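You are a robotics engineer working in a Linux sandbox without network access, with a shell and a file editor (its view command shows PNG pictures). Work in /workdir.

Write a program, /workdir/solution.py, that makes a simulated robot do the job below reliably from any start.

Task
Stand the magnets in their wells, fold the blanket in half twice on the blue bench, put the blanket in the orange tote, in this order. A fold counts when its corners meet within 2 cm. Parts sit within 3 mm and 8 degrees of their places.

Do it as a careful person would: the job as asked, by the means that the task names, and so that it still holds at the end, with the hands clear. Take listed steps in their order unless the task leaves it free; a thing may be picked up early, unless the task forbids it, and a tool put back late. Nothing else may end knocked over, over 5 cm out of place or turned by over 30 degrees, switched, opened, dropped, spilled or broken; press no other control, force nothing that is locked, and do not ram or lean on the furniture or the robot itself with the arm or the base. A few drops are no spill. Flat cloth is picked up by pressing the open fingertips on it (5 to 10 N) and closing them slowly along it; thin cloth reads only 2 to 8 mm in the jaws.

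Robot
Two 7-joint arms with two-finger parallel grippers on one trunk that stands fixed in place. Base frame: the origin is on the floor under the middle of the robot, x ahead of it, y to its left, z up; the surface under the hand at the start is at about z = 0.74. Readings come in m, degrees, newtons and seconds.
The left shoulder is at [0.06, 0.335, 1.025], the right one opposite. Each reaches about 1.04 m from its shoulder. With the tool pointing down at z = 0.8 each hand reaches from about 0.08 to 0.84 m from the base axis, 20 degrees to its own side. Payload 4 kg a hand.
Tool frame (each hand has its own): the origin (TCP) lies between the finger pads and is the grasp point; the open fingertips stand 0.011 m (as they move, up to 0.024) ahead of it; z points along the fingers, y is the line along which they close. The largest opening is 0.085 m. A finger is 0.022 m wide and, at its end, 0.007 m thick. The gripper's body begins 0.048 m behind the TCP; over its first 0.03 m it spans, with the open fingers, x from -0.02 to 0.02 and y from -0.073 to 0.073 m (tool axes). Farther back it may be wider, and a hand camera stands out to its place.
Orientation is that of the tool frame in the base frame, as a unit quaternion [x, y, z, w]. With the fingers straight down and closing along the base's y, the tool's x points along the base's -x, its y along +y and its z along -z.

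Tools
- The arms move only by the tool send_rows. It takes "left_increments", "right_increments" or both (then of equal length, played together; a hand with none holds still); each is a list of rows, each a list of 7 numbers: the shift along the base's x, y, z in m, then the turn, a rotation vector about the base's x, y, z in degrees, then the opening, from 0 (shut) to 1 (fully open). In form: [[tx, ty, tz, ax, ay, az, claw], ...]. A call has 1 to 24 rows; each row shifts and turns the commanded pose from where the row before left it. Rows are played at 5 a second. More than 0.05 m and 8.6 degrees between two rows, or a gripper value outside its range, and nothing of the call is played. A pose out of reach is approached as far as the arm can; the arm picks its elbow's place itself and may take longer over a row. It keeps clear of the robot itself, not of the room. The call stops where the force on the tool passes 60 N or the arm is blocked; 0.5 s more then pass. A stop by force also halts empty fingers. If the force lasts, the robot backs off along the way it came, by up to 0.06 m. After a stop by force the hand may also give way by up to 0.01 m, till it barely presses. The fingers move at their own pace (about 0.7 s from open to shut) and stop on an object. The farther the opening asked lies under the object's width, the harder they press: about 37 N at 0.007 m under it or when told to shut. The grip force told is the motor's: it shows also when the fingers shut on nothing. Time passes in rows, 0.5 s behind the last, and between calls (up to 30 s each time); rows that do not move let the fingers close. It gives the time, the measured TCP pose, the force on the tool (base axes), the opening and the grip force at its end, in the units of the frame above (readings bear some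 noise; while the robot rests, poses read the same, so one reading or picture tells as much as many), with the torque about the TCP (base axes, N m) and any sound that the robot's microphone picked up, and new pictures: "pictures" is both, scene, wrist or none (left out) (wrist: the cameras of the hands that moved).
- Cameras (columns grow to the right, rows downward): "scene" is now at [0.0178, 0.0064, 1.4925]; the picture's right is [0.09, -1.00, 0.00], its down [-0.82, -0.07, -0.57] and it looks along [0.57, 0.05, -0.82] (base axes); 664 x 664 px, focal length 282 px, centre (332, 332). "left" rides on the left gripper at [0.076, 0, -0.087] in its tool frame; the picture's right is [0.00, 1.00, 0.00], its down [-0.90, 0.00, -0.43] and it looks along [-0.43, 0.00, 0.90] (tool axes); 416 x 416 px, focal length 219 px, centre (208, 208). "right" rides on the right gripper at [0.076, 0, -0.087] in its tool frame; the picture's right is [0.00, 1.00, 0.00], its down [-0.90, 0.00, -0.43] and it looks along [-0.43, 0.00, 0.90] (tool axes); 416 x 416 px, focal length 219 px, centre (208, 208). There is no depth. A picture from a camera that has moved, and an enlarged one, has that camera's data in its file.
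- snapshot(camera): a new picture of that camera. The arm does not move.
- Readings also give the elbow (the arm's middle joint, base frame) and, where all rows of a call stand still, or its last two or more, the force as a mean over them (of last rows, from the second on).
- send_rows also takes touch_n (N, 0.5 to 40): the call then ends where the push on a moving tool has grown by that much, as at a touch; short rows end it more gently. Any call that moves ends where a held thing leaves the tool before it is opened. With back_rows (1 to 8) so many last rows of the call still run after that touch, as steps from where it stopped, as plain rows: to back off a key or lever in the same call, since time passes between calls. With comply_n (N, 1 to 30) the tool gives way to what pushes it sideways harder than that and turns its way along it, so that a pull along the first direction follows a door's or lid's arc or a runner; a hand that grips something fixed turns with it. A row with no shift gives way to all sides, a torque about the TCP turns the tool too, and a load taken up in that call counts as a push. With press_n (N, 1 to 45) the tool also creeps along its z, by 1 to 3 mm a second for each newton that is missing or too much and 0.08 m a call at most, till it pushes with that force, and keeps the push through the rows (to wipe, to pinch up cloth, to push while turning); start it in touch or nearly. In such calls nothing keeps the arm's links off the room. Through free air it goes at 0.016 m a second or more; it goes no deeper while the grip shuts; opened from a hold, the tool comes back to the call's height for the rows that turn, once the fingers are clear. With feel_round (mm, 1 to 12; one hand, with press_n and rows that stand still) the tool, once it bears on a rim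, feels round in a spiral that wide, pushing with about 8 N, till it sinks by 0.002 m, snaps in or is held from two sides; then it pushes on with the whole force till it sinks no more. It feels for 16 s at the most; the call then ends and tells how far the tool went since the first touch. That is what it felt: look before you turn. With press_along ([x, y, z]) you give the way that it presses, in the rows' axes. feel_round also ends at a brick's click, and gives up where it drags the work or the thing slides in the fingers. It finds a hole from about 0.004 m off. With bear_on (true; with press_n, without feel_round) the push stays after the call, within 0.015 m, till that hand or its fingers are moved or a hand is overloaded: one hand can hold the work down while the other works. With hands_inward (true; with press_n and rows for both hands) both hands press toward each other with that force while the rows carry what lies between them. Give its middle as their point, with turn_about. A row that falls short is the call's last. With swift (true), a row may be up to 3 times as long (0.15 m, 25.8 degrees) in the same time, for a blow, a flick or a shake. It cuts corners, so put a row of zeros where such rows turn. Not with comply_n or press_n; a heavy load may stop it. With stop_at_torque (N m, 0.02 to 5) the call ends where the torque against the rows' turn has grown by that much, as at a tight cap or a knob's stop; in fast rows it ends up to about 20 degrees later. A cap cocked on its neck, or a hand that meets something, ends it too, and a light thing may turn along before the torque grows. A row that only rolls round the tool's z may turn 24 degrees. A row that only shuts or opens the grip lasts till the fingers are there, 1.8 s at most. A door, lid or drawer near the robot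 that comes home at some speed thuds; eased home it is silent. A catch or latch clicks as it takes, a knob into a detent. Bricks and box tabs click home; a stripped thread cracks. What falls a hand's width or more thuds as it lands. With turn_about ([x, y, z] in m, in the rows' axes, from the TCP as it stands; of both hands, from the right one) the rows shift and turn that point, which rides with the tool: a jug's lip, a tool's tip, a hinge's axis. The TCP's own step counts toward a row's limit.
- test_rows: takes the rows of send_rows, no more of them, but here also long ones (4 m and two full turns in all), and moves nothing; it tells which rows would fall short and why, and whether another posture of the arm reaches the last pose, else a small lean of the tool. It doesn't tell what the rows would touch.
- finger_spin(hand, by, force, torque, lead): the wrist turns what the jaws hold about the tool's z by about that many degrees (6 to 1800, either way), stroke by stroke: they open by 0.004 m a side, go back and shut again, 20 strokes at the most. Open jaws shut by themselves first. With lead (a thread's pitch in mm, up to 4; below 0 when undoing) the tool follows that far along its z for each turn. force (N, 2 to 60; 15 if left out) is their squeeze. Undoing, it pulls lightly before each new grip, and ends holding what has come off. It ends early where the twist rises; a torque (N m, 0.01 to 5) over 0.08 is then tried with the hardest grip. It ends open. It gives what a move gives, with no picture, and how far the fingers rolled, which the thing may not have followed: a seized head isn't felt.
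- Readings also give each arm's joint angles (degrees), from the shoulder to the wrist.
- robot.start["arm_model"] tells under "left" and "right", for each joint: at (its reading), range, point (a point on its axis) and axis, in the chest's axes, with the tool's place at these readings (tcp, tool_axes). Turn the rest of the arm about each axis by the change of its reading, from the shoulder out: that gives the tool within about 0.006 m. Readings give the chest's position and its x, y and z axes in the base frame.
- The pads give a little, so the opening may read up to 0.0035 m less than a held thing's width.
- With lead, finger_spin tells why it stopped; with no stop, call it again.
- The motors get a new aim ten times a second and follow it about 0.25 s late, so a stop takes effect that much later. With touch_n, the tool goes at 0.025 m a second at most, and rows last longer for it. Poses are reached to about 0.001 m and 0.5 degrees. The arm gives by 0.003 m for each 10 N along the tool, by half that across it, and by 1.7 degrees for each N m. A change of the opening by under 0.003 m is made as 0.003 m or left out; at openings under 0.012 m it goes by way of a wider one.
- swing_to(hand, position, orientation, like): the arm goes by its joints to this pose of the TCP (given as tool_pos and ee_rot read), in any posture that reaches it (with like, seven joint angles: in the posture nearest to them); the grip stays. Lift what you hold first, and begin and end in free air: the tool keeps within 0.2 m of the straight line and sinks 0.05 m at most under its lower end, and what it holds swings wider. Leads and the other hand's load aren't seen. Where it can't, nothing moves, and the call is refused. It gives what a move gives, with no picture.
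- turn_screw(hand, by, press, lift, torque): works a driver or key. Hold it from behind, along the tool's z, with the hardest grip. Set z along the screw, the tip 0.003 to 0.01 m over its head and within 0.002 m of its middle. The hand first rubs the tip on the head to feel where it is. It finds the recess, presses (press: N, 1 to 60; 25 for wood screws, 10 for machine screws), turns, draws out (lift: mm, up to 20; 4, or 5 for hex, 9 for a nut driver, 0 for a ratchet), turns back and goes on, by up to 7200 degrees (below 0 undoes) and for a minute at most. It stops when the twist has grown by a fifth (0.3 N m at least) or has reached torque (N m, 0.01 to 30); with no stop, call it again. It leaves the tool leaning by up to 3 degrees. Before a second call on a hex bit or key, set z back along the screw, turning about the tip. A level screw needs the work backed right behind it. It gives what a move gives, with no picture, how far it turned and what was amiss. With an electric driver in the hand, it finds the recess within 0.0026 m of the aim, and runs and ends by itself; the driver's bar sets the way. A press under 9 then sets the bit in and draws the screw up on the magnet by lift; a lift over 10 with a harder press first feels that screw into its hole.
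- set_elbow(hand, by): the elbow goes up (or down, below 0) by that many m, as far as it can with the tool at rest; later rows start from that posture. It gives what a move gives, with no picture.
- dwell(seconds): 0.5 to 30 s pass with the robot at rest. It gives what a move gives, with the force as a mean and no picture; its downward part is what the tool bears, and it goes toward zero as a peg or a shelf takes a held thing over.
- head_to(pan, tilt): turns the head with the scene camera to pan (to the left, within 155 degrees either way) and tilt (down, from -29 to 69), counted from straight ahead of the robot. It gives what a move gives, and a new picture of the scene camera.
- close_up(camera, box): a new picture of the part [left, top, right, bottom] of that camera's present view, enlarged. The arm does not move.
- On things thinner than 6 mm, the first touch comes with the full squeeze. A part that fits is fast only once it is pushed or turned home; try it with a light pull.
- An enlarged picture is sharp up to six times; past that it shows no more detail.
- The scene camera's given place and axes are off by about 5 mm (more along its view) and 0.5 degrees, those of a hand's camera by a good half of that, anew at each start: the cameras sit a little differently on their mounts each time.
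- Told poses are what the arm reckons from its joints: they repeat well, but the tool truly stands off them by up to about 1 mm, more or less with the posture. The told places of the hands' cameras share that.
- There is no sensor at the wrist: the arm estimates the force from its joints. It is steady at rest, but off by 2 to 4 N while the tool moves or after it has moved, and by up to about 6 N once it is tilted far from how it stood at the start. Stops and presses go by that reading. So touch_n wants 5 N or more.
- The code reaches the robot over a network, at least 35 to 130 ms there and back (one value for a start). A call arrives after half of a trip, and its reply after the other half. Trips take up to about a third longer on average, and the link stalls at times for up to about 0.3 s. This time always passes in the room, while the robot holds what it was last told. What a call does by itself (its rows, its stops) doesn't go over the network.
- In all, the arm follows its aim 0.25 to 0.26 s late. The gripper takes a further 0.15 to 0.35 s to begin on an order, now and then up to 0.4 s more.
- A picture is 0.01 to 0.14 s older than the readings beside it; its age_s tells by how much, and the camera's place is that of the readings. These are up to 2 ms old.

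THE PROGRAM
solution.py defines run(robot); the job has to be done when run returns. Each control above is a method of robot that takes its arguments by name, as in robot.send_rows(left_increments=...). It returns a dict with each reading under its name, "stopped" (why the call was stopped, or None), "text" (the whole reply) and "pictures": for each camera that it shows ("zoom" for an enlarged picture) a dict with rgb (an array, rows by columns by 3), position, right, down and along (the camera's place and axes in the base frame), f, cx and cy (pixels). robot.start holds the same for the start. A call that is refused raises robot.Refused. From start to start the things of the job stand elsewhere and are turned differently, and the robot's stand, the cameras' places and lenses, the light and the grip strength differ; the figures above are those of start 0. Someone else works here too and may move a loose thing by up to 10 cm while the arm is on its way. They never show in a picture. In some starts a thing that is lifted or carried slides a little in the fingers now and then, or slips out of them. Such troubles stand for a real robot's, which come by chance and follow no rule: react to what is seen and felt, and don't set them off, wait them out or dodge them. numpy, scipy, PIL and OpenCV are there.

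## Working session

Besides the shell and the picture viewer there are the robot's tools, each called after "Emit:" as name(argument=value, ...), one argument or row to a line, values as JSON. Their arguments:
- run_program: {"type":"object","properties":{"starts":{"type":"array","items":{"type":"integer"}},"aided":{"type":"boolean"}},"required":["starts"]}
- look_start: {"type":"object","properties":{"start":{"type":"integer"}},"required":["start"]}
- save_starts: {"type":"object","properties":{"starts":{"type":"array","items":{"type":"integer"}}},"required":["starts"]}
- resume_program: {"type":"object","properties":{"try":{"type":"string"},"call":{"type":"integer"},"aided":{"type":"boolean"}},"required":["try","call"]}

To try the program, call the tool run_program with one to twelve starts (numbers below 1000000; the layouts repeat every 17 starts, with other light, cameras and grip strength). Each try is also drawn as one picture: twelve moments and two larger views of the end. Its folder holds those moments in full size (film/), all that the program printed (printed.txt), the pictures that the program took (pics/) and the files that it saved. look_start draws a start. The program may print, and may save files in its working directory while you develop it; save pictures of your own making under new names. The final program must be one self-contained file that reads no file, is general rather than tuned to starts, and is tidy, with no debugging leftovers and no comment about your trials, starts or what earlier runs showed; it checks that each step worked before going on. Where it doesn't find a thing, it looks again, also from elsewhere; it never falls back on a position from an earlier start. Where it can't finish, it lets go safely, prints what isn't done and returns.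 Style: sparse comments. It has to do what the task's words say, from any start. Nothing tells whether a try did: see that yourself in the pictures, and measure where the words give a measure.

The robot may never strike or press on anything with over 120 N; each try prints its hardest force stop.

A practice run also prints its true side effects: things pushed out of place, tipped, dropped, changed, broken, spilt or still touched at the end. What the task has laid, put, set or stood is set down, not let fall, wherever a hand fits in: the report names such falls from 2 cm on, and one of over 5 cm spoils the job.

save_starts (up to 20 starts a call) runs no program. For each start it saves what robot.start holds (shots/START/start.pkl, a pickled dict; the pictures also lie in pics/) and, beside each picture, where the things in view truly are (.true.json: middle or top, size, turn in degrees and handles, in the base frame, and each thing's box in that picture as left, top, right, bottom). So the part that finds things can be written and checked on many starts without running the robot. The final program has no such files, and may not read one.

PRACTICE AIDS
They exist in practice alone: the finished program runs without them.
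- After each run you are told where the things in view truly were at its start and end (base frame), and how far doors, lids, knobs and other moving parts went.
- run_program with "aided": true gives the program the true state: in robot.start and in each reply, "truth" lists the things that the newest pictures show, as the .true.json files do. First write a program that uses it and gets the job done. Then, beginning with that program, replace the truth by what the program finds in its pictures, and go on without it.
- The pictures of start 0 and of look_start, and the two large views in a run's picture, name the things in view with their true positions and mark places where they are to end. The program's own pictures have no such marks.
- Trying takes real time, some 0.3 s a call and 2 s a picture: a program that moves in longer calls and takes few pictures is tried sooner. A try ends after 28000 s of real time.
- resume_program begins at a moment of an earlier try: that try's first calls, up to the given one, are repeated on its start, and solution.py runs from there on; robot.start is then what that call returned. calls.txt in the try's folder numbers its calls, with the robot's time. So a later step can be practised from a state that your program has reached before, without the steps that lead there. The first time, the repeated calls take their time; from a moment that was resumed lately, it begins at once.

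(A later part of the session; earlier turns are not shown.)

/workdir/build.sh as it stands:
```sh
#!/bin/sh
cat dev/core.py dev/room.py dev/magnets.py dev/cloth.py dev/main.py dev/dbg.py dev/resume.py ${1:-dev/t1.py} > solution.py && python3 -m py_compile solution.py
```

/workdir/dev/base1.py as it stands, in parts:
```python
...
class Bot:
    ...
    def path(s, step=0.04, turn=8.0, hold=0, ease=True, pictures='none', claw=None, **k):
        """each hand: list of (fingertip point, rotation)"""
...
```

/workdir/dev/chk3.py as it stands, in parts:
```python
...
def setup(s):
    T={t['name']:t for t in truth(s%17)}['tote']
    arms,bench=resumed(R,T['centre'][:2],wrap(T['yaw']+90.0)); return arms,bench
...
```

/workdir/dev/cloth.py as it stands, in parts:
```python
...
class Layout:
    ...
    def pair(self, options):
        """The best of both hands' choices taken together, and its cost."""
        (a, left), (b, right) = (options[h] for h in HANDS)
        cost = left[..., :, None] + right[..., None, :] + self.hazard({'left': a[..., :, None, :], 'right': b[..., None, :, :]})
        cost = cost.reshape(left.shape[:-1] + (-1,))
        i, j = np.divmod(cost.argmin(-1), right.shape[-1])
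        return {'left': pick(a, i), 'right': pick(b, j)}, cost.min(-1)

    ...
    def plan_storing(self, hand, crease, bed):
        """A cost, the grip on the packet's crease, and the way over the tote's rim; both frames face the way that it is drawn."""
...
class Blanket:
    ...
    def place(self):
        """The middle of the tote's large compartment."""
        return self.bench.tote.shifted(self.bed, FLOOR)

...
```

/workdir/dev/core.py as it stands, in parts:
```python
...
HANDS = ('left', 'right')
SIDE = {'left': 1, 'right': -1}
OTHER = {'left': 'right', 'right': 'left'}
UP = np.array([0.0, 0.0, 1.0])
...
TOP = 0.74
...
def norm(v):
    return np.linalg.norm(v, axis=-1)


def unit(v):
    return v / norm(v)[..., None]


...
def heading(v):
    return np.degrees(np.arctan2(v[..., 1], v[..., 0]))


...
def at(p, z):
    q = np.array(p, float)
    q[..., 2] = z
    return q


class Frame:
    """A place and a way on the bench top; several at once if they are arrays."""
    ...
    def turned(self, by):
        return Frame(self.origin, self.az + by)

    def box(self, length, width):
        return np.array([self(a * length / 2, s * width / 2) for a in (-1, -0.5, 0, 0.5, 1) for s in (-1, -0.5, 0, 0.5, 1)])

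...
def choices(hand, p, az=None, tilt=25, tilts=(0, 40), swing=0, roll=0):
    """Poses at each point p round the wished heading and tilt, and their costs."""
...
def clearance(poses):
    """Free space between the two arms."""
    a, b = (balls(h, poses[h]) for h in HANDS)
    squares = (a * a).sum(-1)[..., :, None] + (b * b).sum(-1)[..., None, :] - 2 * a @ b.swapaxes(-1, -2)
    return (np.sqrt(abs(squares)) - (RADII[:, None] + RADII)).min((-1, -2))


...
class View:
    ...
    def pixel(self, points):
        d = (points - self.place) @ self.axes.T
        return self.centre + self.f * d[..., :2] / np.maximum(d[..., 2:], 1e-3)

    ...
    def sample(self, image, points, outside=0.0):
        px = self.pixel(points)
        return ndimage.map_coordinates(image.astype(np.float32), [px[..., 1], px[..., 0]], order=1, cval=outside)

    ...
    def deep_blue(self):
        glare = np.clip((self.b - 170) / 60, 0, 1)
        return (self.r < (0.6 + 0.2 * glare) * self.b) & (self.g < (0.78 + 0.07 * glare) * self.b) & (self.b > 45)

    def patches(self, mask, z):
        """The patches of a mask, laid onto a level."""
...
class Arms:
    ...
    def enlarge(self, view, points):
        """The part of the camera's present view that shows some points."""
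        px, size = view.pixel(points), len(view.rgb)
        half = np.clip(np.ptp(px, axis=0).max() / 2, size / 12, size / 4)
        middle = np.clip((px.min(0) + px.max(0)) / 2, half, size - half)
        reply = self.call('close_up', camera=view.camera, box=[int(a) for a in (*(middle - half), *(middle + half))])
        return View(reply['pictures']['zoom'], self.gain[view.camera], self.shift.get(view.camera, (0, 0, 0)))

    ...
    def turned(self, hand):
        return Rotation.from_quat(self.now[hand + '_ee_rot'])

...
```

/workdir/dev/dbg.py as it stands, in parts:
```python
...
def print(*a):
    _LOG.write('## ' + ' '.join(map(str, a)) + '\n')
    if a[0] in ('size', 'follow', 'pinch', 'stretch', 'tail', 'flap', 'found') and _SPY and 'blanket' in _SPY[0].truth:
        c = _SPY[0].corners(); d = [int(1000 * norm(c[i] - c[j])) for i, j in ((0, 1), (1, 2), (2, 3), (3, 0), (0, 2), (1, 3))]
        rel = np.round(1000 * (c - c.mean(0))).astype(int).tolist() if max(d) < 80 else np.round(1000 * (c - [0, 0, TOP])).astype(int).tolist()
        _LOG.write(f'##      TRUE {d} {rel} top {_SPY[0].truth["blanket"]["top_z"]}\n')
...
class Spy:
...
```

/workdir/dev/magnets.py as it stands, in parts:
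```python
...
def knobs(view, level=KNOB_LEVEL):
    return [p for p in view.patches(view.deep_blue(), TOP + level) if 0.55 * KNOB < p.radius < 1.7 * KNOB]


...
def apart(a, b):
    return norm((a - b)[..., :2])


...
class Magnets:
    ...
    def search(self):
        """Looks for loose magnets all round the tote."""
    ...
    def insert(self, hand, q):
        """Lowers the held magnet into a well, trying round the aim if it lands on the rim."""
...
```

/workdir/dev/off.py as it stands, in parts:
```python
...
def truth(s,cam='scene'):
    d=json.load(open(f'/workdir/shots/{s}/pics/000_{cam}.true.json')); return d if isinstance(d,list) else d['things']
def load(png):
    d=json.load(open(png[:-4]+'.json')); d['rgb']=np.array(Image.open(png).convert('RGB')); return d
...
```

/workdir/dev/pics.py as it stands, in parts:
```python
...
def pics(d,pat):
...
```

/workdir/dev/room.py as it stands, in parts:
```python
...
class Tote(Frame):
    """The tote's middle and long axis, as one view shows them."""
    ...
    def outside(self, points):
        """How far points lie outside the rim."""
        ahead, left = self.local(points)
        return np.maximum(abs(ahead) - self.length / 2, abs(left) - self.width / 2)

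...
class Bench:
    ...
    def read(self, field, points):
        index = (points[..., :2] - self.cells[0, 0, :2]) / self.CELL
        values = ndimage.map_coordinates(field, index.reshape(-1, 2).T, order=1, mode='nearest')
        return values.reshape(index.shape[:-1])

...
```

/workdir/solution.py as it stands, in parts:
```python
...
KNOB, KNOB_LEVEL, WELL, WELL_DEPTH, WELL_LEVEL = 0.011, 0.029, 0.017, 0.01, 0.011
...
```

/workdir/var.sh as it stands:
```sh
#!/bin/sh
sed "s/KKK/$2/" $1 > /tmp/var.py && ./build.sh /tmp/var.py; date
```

```bash
cd /workdir && cat dev/dbg.py dev/resume.py dev/chk3.py dev/chk6.py dev/chk7.py dev/off.py
```

```text
import time as _time, traceback as _tb, builtins as _bi, json as _json
np.set_printoptions(precision=4, suppress=True, linewidth=220, legacy='1.25')
_LOG = open('log.txt', 'w', buffering=1)
def print(*a):
    _LOG.write('## ' + ' '.join(map(str, a)) + '\n')
    if a[0] in ('size', 'follow', 'pinch', 'stretch', 'tail', 'flap', 'found') and _SPY and 'blanket' in _SPY[0].truth:
        c = _SPY[0].corners(); d = [int(1000 * norm(c[i] - c[j])) for i, j in ((0, 1), (1, 2), (2, 3), (3, 0), (0, 2), (1, 3))]
        rel = np.round(1000 * (c - c.mean(0))).astype(int).tolist() if max(d) < 80 else np.round(1000 * (c - [0, 0, TOP])).astype(int).tolist()
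        _LOG.write(f'##      TRUE {d} {rel} top {_SPY[0].truth["blanket"]["top_z"]}\n')
_SPY = []

class Spy:
    def __init__(s, robot):
        _SPY.append(s); s.r = robot; s.start = robot.start; s.Refused = robot.Refused; s.n = 0; s.truth = {}; s.note(robot.start); s.t0 = _time.time(); s.last = None; s.cap = 1e9; s.t = 0
    def note(s, r):
        for t in r.get('truth') or []: s.truth[t['name']] = t
    def corners(s): return np.array(s.truth['blanket']['own_corners'])
    def __getattr__(s, name):
        def f(**k):
            if s.t > s.cap: raise TimeoutError('cap')
            r = getattr(s.r, name)(**k); s.n += 1; s.note(r); s.t = r.get('time') or s.t
            who = '<'.join(x.name for x in _tb.extract_stack()[::-1] if x.name not in ('f', 'call', 'play', 'glide', 'go', '<module>', 'run', '_run_code', '_run_module_as_main', '_run_module_code', 'run_path', '<listcomp>', '<dictcomp>'))
            who = '<'.join(who.split('<')[:5])
            line = f'[{s.n}] {name} {who} t={r.get("time")} real={_time.time()-s.t0:.0f} {"+".join(r.get("pictures") or {})}'
            if 'time' in r:
                for h in HANDS:
                    if h + '_increments' in k or k.get('hand') == h:
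                        tip = np.array(r[h + '_tool_pos']) + Rotation.from_quat(r[h + '_ee_rot']).apply([0, 0, TIP])
                        line += f' | {h[0]} {tip} F{r[h+"_ft_force"]} gap {r[h+"_finger_gap"]} g{r[h+"_grasp_force"]} q{np.round(r[h+"_joint angles"]).astype(int)}'
            _LOG.write(line + '\n')
            for l in r['text'].split('\n'):
                if not l.startswith(('left_', 'right_', 'time', 'chest', 'head pan', 'left joints', 'right joints', 'taken', 'stops so far')): _LOG.write('     > ' + l[:200] + '\n')
            if 'blanket' in s.truth and s.truth['blanket']['own_corners'] != s.last:
                s.last = s.truth['blanket']['own_corners']
                _LOG.write(f'     c {s.last} open {s.truth["blanket"]["lies_open"]} top {s.truth["blanket"]["top_z"]}\n')
            return r
        return f


def resumed(robot, centre=(0.52, -0.265), az=0.0, claw=1.0):
    arms = Arms.__new__(Arms); arms.robot = robot; arms.now = robot.start; arms.claw = {h: claw for h in HANDS}; arms.gain = {}; arms.shift = {}
    tote = Tote.__new__(Tote); Frame.__init__(tote, np.array([*centre, TOP]), az); tote.length, tote.width = 0.345, 0.228
    bench = Bench.__new__(Bench); bench.tote = tote
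    bench.cells = cells = grid(tote(0.1, 0.4), Bench.RADIUS, Bench.CELL)
    u, v = tote.local(cells)
    bench.space = np.minimum.reduce([u + 0.21, 0.42 - u, v + 0.21, 0.71 - v]); bench.clutter = np.maximum(0.71 - v, 0)
    bench.heap = tote(0.05, 0.42); bench.front = Frame(tote(-0.21, 0.3), az); bench.ahead = bench.front.ahead; bench.depth = 0.63
    spots = cells[::3, ::3].reshape(-1, 3)
    bench.spots = spots[(bench.room(spots) > 0.012) & (norm(spots - bench.heap) < 0.55)]
    bench.middle = bench.spots[bench.room(bench.spots).argmax()]
    arms.focus = bench.middle
    return arms, bench

mm = lambda x: np.round(1000 * np.array(x)).astype(int).tolist()
def state(robot, arms, name, g):
    c = robot.corners(); d = c - c.mean(0)
    print(name, mm(np.c_[d @ g.ahead, d @ g.left, d[:, 2]]), 'worst', mm(max(norm(p - q) for p in c for q in c)), 'mid', mm(c.mean(0)), [arms.gap(h) for h in HANDS], robot.truth['blanket']['top_z'], robot.truth['blanket']['lies_open'])

def zoom(robot, arms, point, size=0.16):
    view = View(robot.snapshot(camera='scene')['pictures']['scene']) if not hasattr(arms, 'sv') else arms.sv
    arms.sv = view
    px = view.pixel(point); r = view.f * size / norm(point - view.place)
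    robot.close_up(camera='scene', box=[int(px[0] - r), int(px[1] - r), int(px[0] + r), int(px[1] + r)])
exec(open('/workdir/dev/off.py').read()); exec(open('/workdir/dev/resume.py').read())
np.set_printoptions(precision=3,suppress=True,linewidth=200,legacy='1.25')
class R: start={}
def setup(s):
    T={t['name']:t for t in truth(s%17)}['tote']
    arms,bench=resumed(R,T['centre'][:2],wrap(T['yaw']+90.0)); return arms,bench
if __name__=='__main__':
  for f,s in (('062_start0/pics/084_left',0),('062_start0/pics/101_left',0),('062_start15/pics/064_left',15),('060_start15/pics/084_left',15),('060_start2/pics/077_left',2)):
    arms,bench=setup(s); b=Blanket(arms,bench,0.0275); print('==',f)
    o=Outline(balanced(load('runs/'+f+'.png')),bench,bench.tote(0,0.4))
    print('hidden',(~o.view.unscreened(o.rim)).mean())
    try: print(b.flat_corners(o))
    except Setback as e: print(e)
    for bl,*hem in o.hems():
        t=time.time(); p=b.layout.plan_spread(*hem); print('  blemish',bl,'cost',p[0],'%.1fs'%(time.time()-t), bench.tote.local(p[3].mean(0)))
  for s in (2,3,4,15,1,7,9):
    arms,bench=setup(s); tote=bench.tote
    for name,pts in (('tote',tote.shifted(0,RIM).box(0.42,0.3)),('heap',Frame(tote(0.03,0.42),tote.az).box(0.4,0.4)),('rough',Frame(tote(0,0.4),tote.az).box(SHORT+.06,LONG+.06)),('sheet',Frame(tote(0.06,0.33),tote.az).box(LONG+.06,SHORT+.06)),('half',Frame(tote(-0.06,0.33),tote.az).box(LONG/2+.08,SHORT+.08)),('packet',Frame(tote(-0.06,0.27),tote.az).box(LONG/2+.08,SHORT/2+.08))):
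        t=time.time(); o={h:sightings(h,pts) for h in HANDS}; h=min(o,key=lambda h:o[h][1].min()); q=o[h][0][o[h][1].argmin()]
        x,y,z=axes(q); rays=pts-(q[:3]+0.076*x-0.111*z); d=rays@(0.9*z-0.43*x); a,b_=screened(rays@y/d,rays@(-0.9*x-0.43*z)/d)
        print(s,name,h,'cost %.1f'%o[h][1].min(),'up %.2f'%(q[2]-TOP),'back %.2f'%apart(q[:3],pts.mean(0)),'turn %d tilt %d'%(wrap(q[3]-outward(h,pts.mean(0))),q[4]),'strain %.1f'%strain(h,q),'out %.2f shade %.2f/%d'%(a.max(),b_.max(),(b_>0).sum()),'%.2fs'%(time.time()-t))
exec(open('/workdir/dev/chk3.py').read().split("if __name__")[0])
for s,u,v in ((2,-.06,.19),(3,-.06,.28),(14,-.06,.31),(15,-.06,.38),(5,-.03,.39),(1,0,.37),(7,-.03,.44),(9,.03,.45)):
    arms,bench=setup(s); b=Blanket(arms,bench,0.0275); L=b.layout; tote=bench.tote
    print(s)
    for hands in (HANDS,HANDS[::-1],['right']): L.plan_storing(Frame(tote(u,v),tote.az-90),Frame(tote(0.03,0,FLOOR),tote.az-90),hands)
exec(open('/workdir/dev/off.py').read())
sys.path.insert(0,'dev'); from pics import pics
import re
out=[]
for d in sorted(glob.glob('runs/06[78]_start*')):
    fs=[f for f in pics(d,'overlook<survey_tote') if 'scene' not in f]
    if not fs: continue
    log=open(d+'/log.txt').read()
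    for f in fs[:1]:
        cam=f.split('_')[-1][:-4]
        g=np.array(re.search(r'## shift %s .*\[([^\]]*)\]\n'%cam,log)[1].split(),float)
        v=View(load(f),g)
        t=Tote(v,0)
        res=[]
        for a,b in ((0.72,0.8),(0.75,0.83)):
            m=(v.r<a*v.b)&(v.g<b*v.b)&(v.b>45)
            ps=[p for p in v.patches(m,TOP+KNOB_LEVEL) if t.outside(p.middle)<0.25]
            res.append([round(p.radius/KNOB,2) for p in ps])
        print(f[5:16],*res)
        if f[14:16] in ('38','41','55','58','65','66'):
            c=v.pixel(t(-0.1,-0.16)).astype(int)
            out.append(cv2.resize(v.rgb[c[1]-40:c[1]+40,c[0]-40:c[0]+40],(320,320),interpolation=cv2.INTER_NEAREST))
Image.fromarray(np.hstack(out)).save('v/a.png')
import sys, json, time, pickle, glob
exec(''.join(open(f'/workdir/dev/{f}.py').read() for f in ('core','room','magnets','cloth')))
from PIL import Image
np.set_printoptions(precision=4,suppress=True,linewidth=200,legacy='1.25')
def start(s): return pickle.load(open(f'/workdir/shots/{s}/start.pkl','rb'))
def truth(s,cam='scene'):
    d=json.load(open(f'/workdir/shots/{s}/pics/000_{cam}.true.json')); return d if isinstance(d,list) else d['things']
def load(png):
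    d=json.load(open(png[:-4]+'.json')); d['rgb']=np.array(Image.open(png).convert('RGB')); return d
def balanced(p): return View(p, View(p).white_balance())
def tool_of(p, hand='right'):
    S=start(0); q=S['pictures'][hand]; R0=Rotation.from_quat(S[hand+'_ee_rot']).as_matrix()
    A0=np.array([q['right'],q['down'],q['along']]); A=np.array([p['right'],p['down'],p['along']])
    R=A.T@A0@R0; off=R0.T@(np.array(q['position'])-S[hand+'_tool_pos'])
    return np.array(p['position'])-R@off, Rotation.from_matrix(R)
def calibrated(run, hand='right'):
    fs=sorted(glob.glob(f'{run}/pics/*_{hand}.png'))[1:]
    gain=View(load(fs[0])).white_balance(); sh=[]
    for f in fs:
        p=load(f); x=View(p).mount_error(*tool_of(p,hand),0.0852)
        if x is not None: sh.append(x)
    return fs,gain,np.array(sh)
```

```bash
cd /workdir && cat > dev/chk8.py <<'E'
exec(open('/workdir/dev/chk3.py').read().split("if __name__")[0])
for s,u,v in ((2,-.06,.19),(3,-.06,.28),(14,-.06,.31),(15,-.06,.38),(5,-.03,.39),(1,0,.37),(7,-.03,.44),(9,.03,.45)):
    arms,bench=setup(s); b=Blanket(arms,bench,0.0275); L=b.layout; tote=bench.tote
    print(s, L.scooper, L.picker, bench.front.az)
    t=time.time()
    side=L.scooper
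    crease,bed=(f.turned(90*SIDE[side]) for f in (Frame(tote(u,v-0.087),tote.az), b.place()))
    for h in HANDS: L.plan_storing(h,crease,bed)
    print(time.time()-t)
    # shed
    f=L.flaps; high=L.picker; low=OTHER[high]
    foot=f(0.29,SIDE[low]*0.25,0.09); hi=f(0.05,SIDE[high]*0.06,0.026); length=norm(foot-hi)+0.02
    out=unit(at(hi-foot,0))
    t=time.time()
    goals,cost=L.pair({low: choices(low, foot, heading(out), 35, (0, 50), 90), high: choices(high, foot + length * (0.35 * out + 0.94 * UP), None, 40, (0, 70), 45)})
    print('shed',length,cost,goals,clearance(goals),'%.1f'%(time.time()-t))
E
python3 dev/chk8.py 2>&1 | grep -v '^rough'
```

```text
2 right right 0.0
storing left [(0.24494126998283922, array([ 0.,  0., -2.])), (3.447299555010388, array([-180.,  -20.,    2.]))]
storing right [(0.06992541845591799, array([ 0.,  0., -2.])), (3.171880062598691, array([-180.,  -20.,    2.]))]
0.038156747817993164
shed 0.4172354465553143 0.9123591405284903 {'left': array([  0.7  ,   0.535,   0.83 , -52.747,  35.   ,   0.   ]), 'right': array([ 0.611,  0.42 ,  1.222, 53.881, 70.   ,  0.   ])} 0.14075748838417795 0.0
3 right right 0.0
storing left [(0.4905998302999649, array([ 0.,  0., -2.])), (3.392926289120976, array([-180.,  -20.,    2.]))]
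storing right [(0.03125, array([ 0.,  0., -2.])), (4.0051974246276725, array([-180.,  -20.,    2.]))]
0.039670705795288086
shed 0.4172354465553143 0.3327163556322131 {'left': array([  0.7  ,   0.445,   0.83 , -67.747,  35.   ,   0.   ]), 'right': array([ 0.611,  0.33 ,  1.222, 50.356, 70.   ,  0.   ])} 0.16305826689472244 0.0
14 right right 0.0
storing left [(0.7628036362039746, array([ 0.,  0., -2.])), (3.6081975568062328, array([-180.,  -20.,    2.]))]
storing right [(0.01928073844030401, array([ 0.,  0., -2.])), (4.561672337106164, array([-180.,  -20.,    2.]))]
0.03965353965759277
shed 0.4172354465553143 0.26156250000000003 {'left': array([  0.7  ,   0.405,   0.83 , -67.747,  30.   ,   0.   ]), 'right': array([ 0.611,  0.29 ,  1.222, 48.6  , 65.   ,  0.   ])} 0.15363169800990875 0.0
15 right right 0.0
storing left [(1.2311962559437806, array([ 0.,  0., -2.])), (4.183368613675363, array([-180.,  -20.,    2.]))]
storing right [(0.020371131196934626, array([ 0.,  0., -2.])), (5.022796790636042, array([-180.,  -20.,    2.]))]
0.03760409355163574
shed 0.4172354465553143 0.22056175784501875 {'left': array([  0.7  ,   0.355,   0.83 , -82.747,  30.   ,   0.   ]), 'right': array([ 0.611,  0.24 ,  1.222, 46.218, 60.   ,  0.   ])} 0.1659076010918911 0.0
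5 right right 0.0
storing left [(0.9273070976571768, array([ 0.,  0., -2.])), (3.262894478477167, array([-180.,  -20.,    2.]))]
storing right [(0.015625, array([ 0.,  0., -2.])), (4.655210319088943, array([-180.,  -20.,    2.]))]
0.0377960205078125
shed 0.4172354465553143 0.12890104732910146 {'left': array([  0.65 ,   0.355,   0.83 , -82.747,  35.   ,   0.   ]), 'right': array([ 0.561,  0.24 ,  1.222, 48.933, 55.   ,  0.   ])} 0.17382312198228542 0.0
1 right right 0.0
storing left [(0.6627534394365917, array([ 0.,  0., -2.])), (2.752245226483283, array([-180.,  -20.,    2.]))]
storing right [(0.0, array([ 0.,  0., -2.])), (4.354887063512021, array([-180.,  -20.,    2.]))]
0.039316415786743164
shed 0.4172354465553144 0.11180238279037412 {'left': array([  0.6  ,   0.355,   0.83 , -82.747,  30.   ,   0.   ]), 'right': array([ 0.511,  0.24 ,  1.222, 51.893, 50.   ,  0.   ])} 0.15738416587903623 0.0
7 right left 0.0
storing left [(84.24703749460056, array([ 0.,  0., -2.])), (123.4702645721269, array([-180.,  -20.,    2.]))]
storing right [(0.0, array([ 0.,  0., -2.])), (4.334987848001033, array([-180.,  -15.,    2.]))]
0.03941464424133301
shed 0.4172354465553144 0.11635024339258926 {'left': array([  0.511,  -0.25 ,   1.222, -52.372,  50.   ,   0.   ]), 'right': array([ 0.6  , -0.365,  0.83 , 82.747, 30.   ,  0.   ])} 0.1539965960592759 0.0
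9 right left 0.0
storing left [(165.04686437399218, array([ 0.,  5., -2.])), (195.87697320841846, array([-180.,  -20.,    2.]))]
storing right [(0.0, array([ 0.,  0., -2.])), (3.9103914168750875, array([-180.,  -15.,    2.]))]
0.04294395446777344
shed 0.4172354465553144 0.16441732398836972 {'left': array([  0.461,  -0.3  ,   1.222, -57.734,  55.   ,   0.   ]), 'right': array([ 0.55 , -0.415,  0.83 , 82.747, 25.   ,  0.   ])} 0.12542497216510423 0.1
```

```bash
cd /workdir && cat > dev/chk9.py <<'E'
exec(open('/workdir/dev/chk3.py').read().split("if __name__")[0])
sys.path.insert(0,'dev'); from pics import pics
import re
for d in sorted(glob.glob('runs/06[78]_start*')):
    fs=[f for f in pics(d,'overlook<survey_tote') if 'scene' not in f]
    if not fs: continue
    log=open(d+'/log.txt').read()
    res=[]
    for f in fs:
        cam=f.split('_')[-1][:-4]
        g=np.array(re.search(r'## shift %s .*\[([^\]]*)\]\n'%cam,log)[1].split(),float)
        v=View(load(f),g)
        try: t=Tote(v,0)
        except Setback as e: res.append('X'); continue
        ks=[p for p in knobs(v) if t.outside(p.middle)<0.25]
        end=min((-1, 1), key=lambda end: v.sample(v.r, t.row(end)).mean())
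        res.append(f'{int(t.whole)}/{len(ks)}/{end}/{t.length:.3f}x{t.width:.3f}')
    print(d[5:],*res)
E
python3 dev/chk9.py
```

```text
067_start34 1/5/-1/0.343x0.227 1/5/-1/0.343x0.227 1/5/-1/0.343x0.227 1/5/-1/0.343x0.227 1/5/-1/0.343x0.227 1/5/-1/0.342x0.227
067_start36 1/5/-1/0.339x0.224 1/5/-1/0.341x0.224 1/5/-1/0.337x0.226 1/5/-1/0.340x0.231 1/5/-1/0.340x0.225 1/5/-1/0.340x0.224
067_start37 1/5/-1/0.338x0.224
067_start38 1/5/-1/0.348x0.229
067_start39 1/5/-1/0.345x0.228 1/5/-1/0.345x0.228 1/5/-1/0.345x0.228 1/5/-1/0.345x0.228 1/5/-1/0.344x0.228 1/5/-1/0.345x0.228 1/5/-1/0.345x0.228 1/5/-1/0.345x0.228 1/5/-1/0.345x0.228 1/5/-1/0.345x0.228 1/5/-1/0.345x0.228 1/5/-1/0.345x0.228 X 1/5/-1/0.345x0.228
067_start40 1/5/-1/0.347x0.230
067_start41 1/4/-1/0.342x0.226 1/2/-1/0.342x0.226 1/3/-1/0.342x0.226 1/3/-1/0.342x0.226 1/3/-1/0.342x0.226 1/3/-1/0.342x0.226 1/5/-1/0.342x0.226 1/4/-1/0.342x0.226 1/4/-1/0.342x0.226 1/2/-1/0.342x0.226 1/3/-1/0.342x0.226 1/4/-1/0.342x0.226 1/4/-1/0.342x0.226 1/4/-1/0.343x0.226 1/3/-1/0.342x0.226 1/3/-1/0.342x0.226 1/4/-1/0.342x0.226 1/3/-1/0.342x0.226 1/4/-1/0.342x0.226 1/5/-1/0.342x0.226 1/5/-1/0.342x0.226 1/4/-1/0.342x0.226 1/4/-1/0.341x0.226 1/4/-1/0.342x0.226 1/5/-1/0.343x0.226 1/5/-1/0.341x0.226 1/3/-1/0.342x0.226 1/5/-1/0.311x0.226
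067_start43 1/5/-1/0.348x0.230 1/4/-1/0.348x0.230 1/4/-1/0.348x0.230 1/4/-1/0.348x0.230 1/4/-1/0.348x0.230 1/4/-1/0.348x0.230 1/5/-1/0.348x0.230 X 1/5/-1/0.348x0.230
067_start45 1/5/-1/0.347x0.229
067_start46 1/5/-1/0.346x0.229 1/5/-1/0.347x0.229 X 1/5/-1/0.346x0.229 1/5/-1/0.347x0.229 1/5/-1/0.346x0.229 1/5/-1/0.346x0.229 1/5/-1/0.347x0.229 1/5/-1/0.347x0.229 1/5/-1/0.346x0.229 X 1/5/-1/0.347x0.229 1/5/-1/0.345x0.229
067_start48 1/5/-1/0.345x0.228 1/5/-1/0.345x0.228 1/5/-1/0.346x0.229 1/5/-1/0.346x0.228 1/5/-1/0.345x0.228 1/5/-1/0.345x0.228 1/5/-1/0.345x0.228 1/5/-1/0.345x0.228 1/5/-1/0.345x0.228 1/5/-1/0.345x0.228 X 1/5/-1/0.345x0.228
067_start49 1/5/-1/0.344x0.228 1/5/-1/0.345x0.228 1/5/-1/0.345x0.228 1/5/-1/0.345x0.228 1/5/-1/0.345x0.228 1/5/-1/0.345x0.228 1/5/-1/0.345x0.228 1/5/-1/0.344x0.228 1/5/-1/0.345x0.227 1/5/-1/0.345x0.228 1/5/-1/0.344x0.228 1/5/-1/0.344x0.227 1/5/-1/0.343x0.228
068_start51 1/5/-1/0.346x0.229
068_start52 1/5/-1/0.349x0.231
068_start53 1/5/-1/0.345x0.228
068_start54 1/5/-1/0.344x0.228
068_start55 1/5/-1/0.344x0.227
068_start56 1/5/-1/0.352x0.232
068_start58 1/4/-1/0.346x0.228
068_start60 1/5/-1/0.348x0.230
068_start63 1/5/-1/0.344x0.228
068_start65 1/5/-1/0.345x0.227
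068_start66 1/4/-1/0.345x0.229
```

```bash
cd /workdir && cat > dev/t30.py <<'E'

_run = run
_measure = Blanket.measure
def _m(self, f, length, width, z=TOP + 0.002):
    self.whereabouts = f.box(length + 0.08, width + 0.08)
    _inspect = self.inspect
    def insp(points, z=TOP + 0.002):
        o = _inspect(points, z)
        if width < 0.2:
            for a in (-1, 1):
                self.arms.enlarge(o.view, Frame(f(a * length / 2), f.az).box(0.05, width + 0.04))
        return o
    self.inspect = insp
    try:
        return _measure(self, f, length, width, z)
    finally:
        del self.inspect
Blanket.measure = _m
def run(robot):
    robot = Spy(robot); robot.cap = KKK
    try:
        _run(robot)
    except Exception:
        print(_tb.format_exc())
        robot.cap = 1e9
        robot.snapshot(camera='scene')
E
./var.sh dev/t30.py 22
```

```text
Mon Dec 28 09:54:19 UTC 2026
```

Emit:
run_program(
  starts=[41],
  aided=true,
)

```text
start 41: the program ran to its end; ended at 24 s after 10 calls; force stops 0; side effects: none; picture: runs/080_start41/film.png
truly, at the start (base frame, m): magnet middle [0.383, -0.619, 0.757], turned -81.0 degrees; magnet middle [0.45, -0.63, 0.757], turned -93.0 degrees; magnet middle [0.521, -0.64, 0.757], turned -110.0 degrees; magnet middle [0.626, -0.649, 0.757], turned 128.0 degrees; magnet middle [0.79, -0.635, 0.757], turned 82.0 degrees; blanket middle [0.647, -0.032, 0.764], its own corners [[0.502, -0.005, 0.741], [0.597, -0.083, 0.741], [0.716, 0.001, 0.743], [0.658, -0.046, 0.776]], 22% lying open; blue bench top [0.625, 0.034, 0.74], turned 90.0 degrees; orange tote top [0.548, -0.465, 0.744], turned -90.0 degrees; tote middle [0.52, -0.465, 0.756], turned -90.0 degrees
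truly, at the end (base frame, m): magnet middle [0.383, -0.619, 0.757], turned -81.0 degrees; magnet middle [0.45, -0.63, 0.757], turned -93.0 degrees; magnet middle [0.79, -0.635, 0.757], turned 82.0 degrees; blanket middle [0.647, -0.032, 0.764], its own corners [[0.502, -0.005, 0.741], [0.597, -0.083, 0.741], [0.716, 0.001, 0.743], [0.658, -0.046, 0.776]], 22% lying open; blue bench top [0.625, 0.034, 0.74], turned 90.0 degrees; orange tote top [0.548, -0.465, 0.744], turned -90.0 degrees; tote middle [0.52, -0.465, 0.756], turned -90.0 degrees; firebrick liner middle [0.64, 0.326, 0.803], turned -90.0 degrees; firebrick liner middle [0.64, 0.274, 0.803], turned -90.0 degrees; burner foot plate middle [0.525, 0.475, 0.746], turned -90.0 degrees; window plate middle [0.6, 0.606, 0.801], turned 0.0 degrees; flue top middle [0.5, 0.297, 0.75], turned -90.0 degrees; liner comb middle [0.64, 0.3, 0.752], turned -90.0 degrees; plain plate middle [0.6, 0.642, 0.801], turned 0.0 degrees; fire grate middle [0.38, 0.3, 0.752], turned 0.0 degrees; leaflet middle [0.824, 0.475, 0.873], turned -90.0 degrees
```

Emit:
run_program(
  starts=[58],
  aided=true,
)

```text
start 58: the program ran to its end; ended at 23 s after 10 calls; force stops 0; side effects: none; picture: runs/081_start58/film.png
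truly, at the start (base frame, m): magnet middle [0.383, -0.619, 0.757], turned -81.0 degrees; magnet middle [0.45, -0.63, 0.757], turned -93.0 degrees; magnet middle [0.521, -0.64, 0.757], turned -110.0 degrees; magnet middle [0.626, -0.649, 0.757], turned 128.0 degrees; magnet middle [0.79, -0.635, 0.757], turned 82.0 degrees; blanket middle [0.647, -0.032, 0.764], its own corners [[0.502, -0.005, 0.741], [0.597, -0.083, 0.741], [0.716, 0.001, 0.743], [0.658, -0.046, 0.776]], 22% lying open; orange tote top [0.548, -0.465, 0.744], turned -90.0 degrees; tote middle [0.52, -0.465, 0.756], turned -90.0 degrees; fire grate middle [0.38, 0.3, 0.752], turned 0.0 degrees; flue top middle [0.5, 0.297, 0.75], turned -90.0 degrees
truly, at the end (base frame, m): magnet middle [0.383, -0.619, 0.757], turned -81.0 degrees; magnet middle [0.45, -0.63, 0.757], turned -93.0 degrees; magnet middle [0.79, -0.635, 0.757], turned 82.0 degrees; blanket middle [0.647, -0.032, 0.764], its own corners [[0.502, -0.005, 0.741], [0.597, -0.083, 0.741], [0.716, 0.001, 0.743], [0.658, -0.046, 0.776]], 22% lying open; blue bench top [0.625, 0.034, 0.74], turned 90.0 degrees; orange tote top [0.548, -0.465, 0.744], turned -90.0 degrees; tote middle [0.52, -0.465, 0.756], turned -90.0 degrees; firebrick liner middle [0.64, 0.326, 0.803], turned -90.0 degrees; firebrick liner middle [0.64, 0.274, 0.803], turned -90.0 degrees; window plate middle [0.6, 0.606, 0.801], turned 0.0 degrees; burner foot plate middle [0.525, 0.475, 0.746], turned -90.0 degrees; flue top middle [0.5, 0.297, 0.75], turned -90.0 degrees; liner comb middle [0.64, 0.3, 0.752], turned -90.0 degrees; plain plate middle [0.6, 0.642, 0.801], turned 0.0 degrees; leaflet middle [0.824, 0.475, 0.873], turned -90.0 degrees; fire grate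 middle [0.38, 0.3, 0.752], turned 0.0 degrees
```

```bash
cd /workdir; ls -ld --time-style=full-iso runs/08*; for d in runs/08*; do echo $d; ls -l --time-style=full-iso $d | head -5; grep '^##' $d/log.txt | cut -c1-200 | head -20; tail -3 $d/log.txt | cut -c1-150; done
```

```text
drwxr-xr-x 4 agent agent 4096 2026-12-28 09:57:01.340932006 +0000 runs/080_start41
drwxr-xr-x 4 agent agent 4096 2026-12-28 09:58:38.272936640 +0000 runs/081_start58
runs/080_start41
total 940
-rw-r--r-- 1 agent agent    183 1970-01-01 00:00:00.000000000 +0000 calls.txt
drwxr-xr-x 2 agent agent   4096 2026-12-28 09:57:01.332932006 +0000 film
-rw-r--r-- 1 agent agent 841218 1970-01-01 00:00:00.000000000 +0000 film.png
-rw-r--r-- 1 agent agent   3635 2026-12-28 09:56:52.352931577 +0000 log.txt
## shift right None [0.9931 1.     0.9676]
## tote [ 0.5244 -0.4612  0.74  ] 0.12547178566455752 0.3424825370311737 0.22609871625900269 True
## survey 0 5 3 []
## plan (0.15049250535146924, 'right', -15, 330.12547178566456, 0.12547178566455752)
## shift right [ 0.0036  0.0012 -0.0059] [0.9931 1.     0.9676]
## Traceback (most recent call last):
TimeoutError: cap

[10] snapshot  t=None real=37 scene
runs/081_start58
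total 904
-rw-r--r-- 1 agent agent    183 1970-01-01 00:00:00.000000000 +0000 calls.txt
drwxr-xr-x 2 agent agent   4096 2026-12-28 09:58:38.264936640 +0000 film
-rw-r--r-- 1 agent agent 803400 1970-01-01 00:00:00.000000000 +0000 film.png
-rw-r--r-- 1 agent agent   3631 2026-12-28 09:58:30.096936249 +0000 log.txt
## shift right None [0.9804 1.     1.0036]
## tote [ 0.5181 -0.4612  0.74  ] -0.09970092773438255 0.3457243740558624 0.2280886173248291 True
## survey 0 5 4 []
## plan (0.1908379269222883, 'right', -15, 314.9002990722656, -0.09970092773438255)
## shift right [ 0.0035 -0.0029 -0.0015] [0.9804 1.     1.0036]
## Traceback (most recent call last):
TimeoutError: cap

[10] snapshot  t=None real=38 scene
```

```bash
cd /workdir && ls runs/080_start41/pics | grep png; cat > /tmp/a.py <<'E'
exec(open('/workdir/dev/off.py').read())
sys.path.insert(0,'dev'); from pics import pics
out=[]
for d,g in (('runs/080_start41',[0.9931,1,0.9676]),('runs/081_start58',[0.9804,1,1.0036])):
    f=[f for f in pics(d,'overlook<survey_tote') if 'scene' not in f][0]
    v=View(load(f),np.array(g))
    row=[]
    for p in ([0.383,-0.619],[0.45,-0.63],[0.521,-0.64],[0.626,-0.649],[0.79,-0.635]):
        c=v.pixel(np.array([*p,0.769])).astype(int)
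        s=(slice(max(c[1]-14,0),c[1]+14),slice(c[0]-14,c[0]+14))
        a=cv2.resize(v.rgb[s],(196,196),interpolation=cv2.INTER_NEAREST)
        m=cv2.resize(v.deep_blue()[s].astype(np.uint8)*255,(196,196),interpolation=cv2.INTER_NEAREST)
        row.append(np.vstack([a,np.dstack([m]*3)]))
        print(c, v.r[c[1],c[0]],v.g[c[1],c[0]],v.b[c[1],c[0]])
    out.append(np.hstack(row))
    print([(np.round(p.middle,3),round(p.radius/KNOB,2)) for p in v.patches(v.deep_blue(),TOP+KNOB_LEVEL)])
Image.fromarray(np.vstack(out)).save('v/a.png')
E
python3 /tmp/a.py
```

```text
000_left.png
000_right.png
000_scene.png
005_left.png
006_right.png
007_scene.png
008_right.png
009_zoom.png
010_right.png
013_scene.png
[302 175] 177.58008303070068 220.1649627685547 247.86878999023438
[294 145] 154.24076314086915 201.64923095703125 247.86594046020508
[284 111] 117.52330156326293 175.66334533691406 246.62542044677735
[265  59] 96.01839660644531 162.17225646972656 248.5197968688965
[218 -24] 55.83962860374451 55.30258560180664 52.13299248657226
[(array([ 0.628, -0.644,  0.769]), 1.18), (array([ 0.525, -0.635,  0.769]), 1.09), (array([ 0.456, -0.625,  0.769]), 0.93), (array([ 0.394, -0.607,  0.769]), 0.34), (array([ 0.391, -0.62 ,  0.769]), 0.11)]
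[300 180] 162.8052869873047 203.39297485351562 253.24569193115235
[292 150] 131.45278732299806 180.0572967529297 253.10595422973634
[281 117] 104.76837004699708 161.68096923828125 248.60157642211917
[262  65] 87.08600723266602 147.98361206054688 238.1155521118164
[215 -16] 52.16674831085205 51.181209564208984 47.17637575531006
[(array([ 0.622, -0.646,  0.769]), 1.14), (array([ 0.518, -0.637,  0.769]), 1.11), (array([ 0.447, -0.627,  0.769]), 1.01), (array([ 0.379, -0.616,  0.769]), 0.98)]
```

View /workdir/v/a.png

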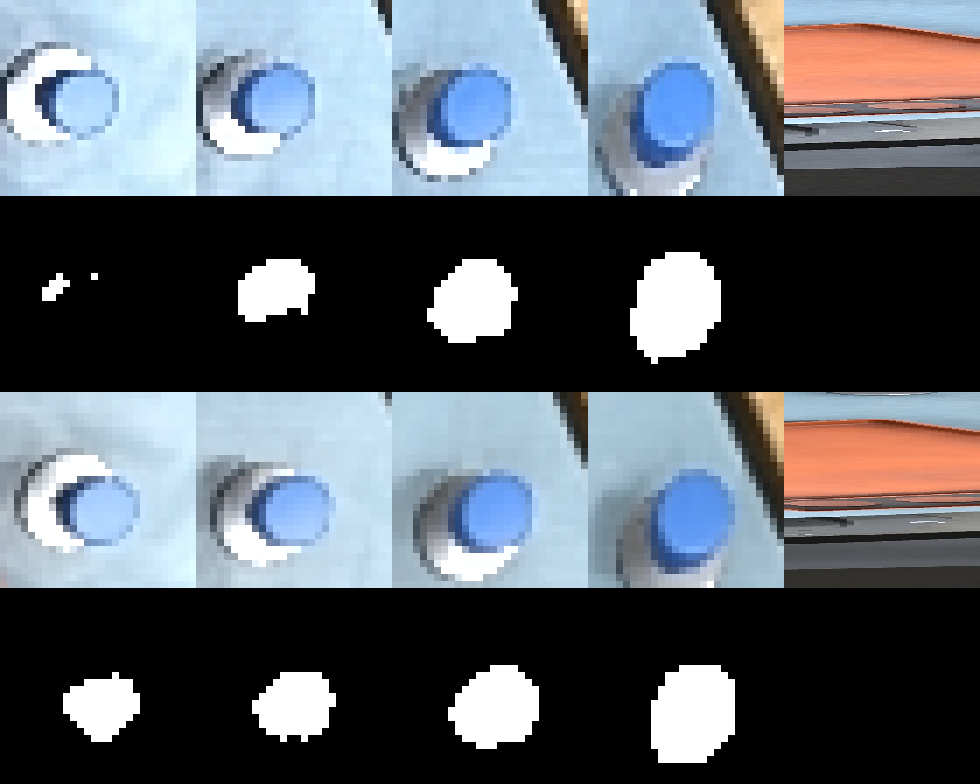

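```bash
cd /workdir && cat dev/pics.py; cat > /tmp/a.py <<'E'
exec(open('/workdir/dev/off.py').read())
sys.path.insert(0,'dev'); from pics import pics
import re
out=[];allr=[]
for d in sorted(glob.glob('runs/067_start*')):
    log=open(d+'/log.txt').read()
    s=int(d.split('start')[1])
    T=[np.array(t['centre']) for t in truth(s%17) if t['name'].startswith('magnet')]
    res=[]
    for f in pics(d,'view_from<move'):
        cam=f.split('_')[-1][:-4]
        m=re.search(r'## shift %s \[([^\]]*)\] \[([^\]]*)\]\n'%cam,log)
        sh,g=(np.array(m[i].split(),float) for i in (1,2))
        v=View(load(f),g,sh)
        ps=[p for p in v.patches(v.deep_blue(),TOP+KNOB_LEVEL) if p.radius>0.003]
        for t in T:
            px=v.pixel(at(t,TOP+KNOB_LEVEL))
            if abs(px[0]-208)<25 and 60<px[1]<260 and apart(t,v.place)<0.1:
                p=min(ps,key=lambda p:apart(p.middle,t),default=None)
                if p is None or apart(p.middle,t)>0.02: continue
                c=px.astype(int)
                res.append('%.1f/%.2f/%.2f(r%d)'%(1000*apart(p.middle,t),p.radius/KNOB,p.roundness,v.r[c[1],c[0]]))
                allr.append((v.r[c[1],c[0]],cv2.resize(np.hstack([v.rgb[c[1]-40:c[1]+40,c[0]-40:c[0]+40],np.dstack([v.deep_blue()[c[1]-40:c[1]+40,c[0]-40:c[0]+40]*255]*3).astype(np.uint8)]),(320,160))))
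    print(d[5:],*res[:9])
allr.sort(key=lambda a:-a[0])
Image.fromarray(np.vstack([np.hstack([a for _,a in allr[i:i+3]]) for i in (0,3,6,9)])).save('v/a.png')
E
python3 /tmp/a.py
```

```text
"""usage: pics.py RUN pattern -> picture files taken by calls whose log line matches"""
import re,sys,glob
def pics(d,pat):
    files=sorted(glob.glob(d+'/pics/*.png')); nums=sorted({int(f.split('/')[-1][:3]) for f in files})[1:]
    out=[];k=0
    for l in open(d+'/log.txt'):
        m=re.match(r'\[(\d+)\] (\w+) (\S+) t=\S+ real=\d+ ([a-z+]+)',l)
        if m:
            if re.search(pat,l): out+=[f for f in files if int(f.split('/')[-1][:3])==nums[k]]
            k+=1
    return out
if __name__=='__main__':
    for d in sorted(glob.glob('runs/%s_start*'%sys.argv[1]),key=lambda d:int(d.split('start')[1])): print(*pics(d,sys.argv[2]))
067_start34 0.4/1.06/0.87(r78) 0.1/1.00/0.99(r77) 0.5/1.00/1.00(r72) 0.4/0.99/1.00(r61) 0.9/1.01/0.97(r54) 0.6/1.00/0.99(r63)
067_start36 1.2/0.98/0.98(r56)
067_start37
067_start38
067_start39 0.2/1.01/0.99(r78) 0.5/1.02/0.98(r71) 0.4/1.00/0.99(r66) 0.3/1.01/0.99(r65) 0.9/1.01/0.97(r46)
067_start40
067_start41 0.1/1.04/0.97(r120) 0.2/1.02/0.99(r88)
067_start43 0.9/1.06/0.93(r82) 1.4/1.02/1.00(r116) 1.8/1.04/0.98(r93) 0.7/1.11/0.91(r77) 1.0/1.00/0.99(r73)
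067_start45
067_start46 0.9/1.00/0.99(r66)
067_start48 0.4/1.15/0.80(r117) 0.7/1.00/1.00(r67) 0.1/1.00/1.00(r59) 0.5/1.16/0.81(r115) 0.3/1.00/0.99(r74) 0.7/0.99/0.99(r47) 0.8/1.01/0.99(r87)
067_start49 1.0/0.99/0.99(r76) 0.5/1.01/0.99(r81)
```

View /workdir/v/a.png

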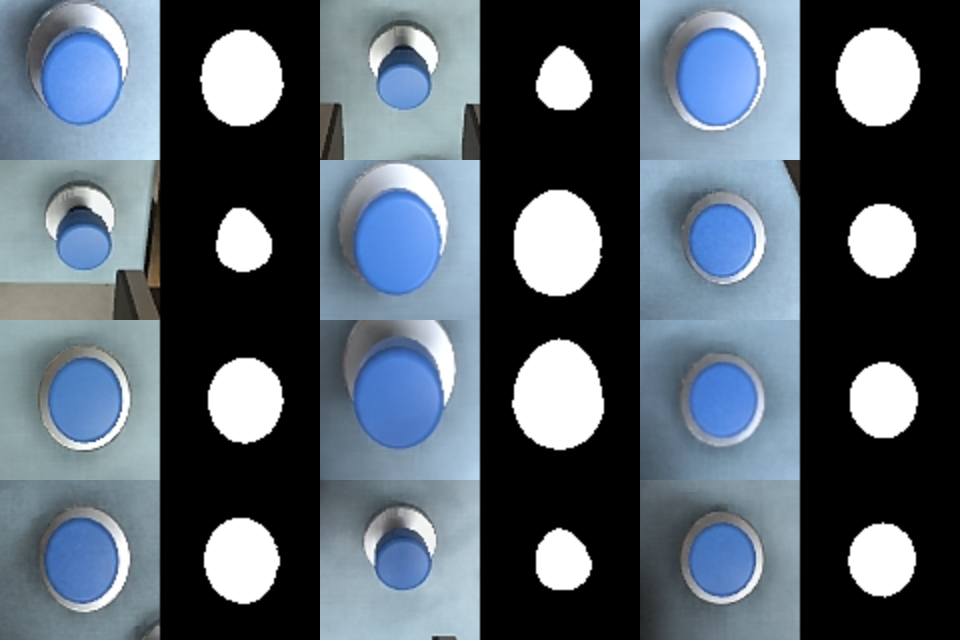

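```bash
cd /workdir && ./var.sh dev/t30.py 800
```

```text
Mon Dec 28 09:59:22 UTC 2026
```

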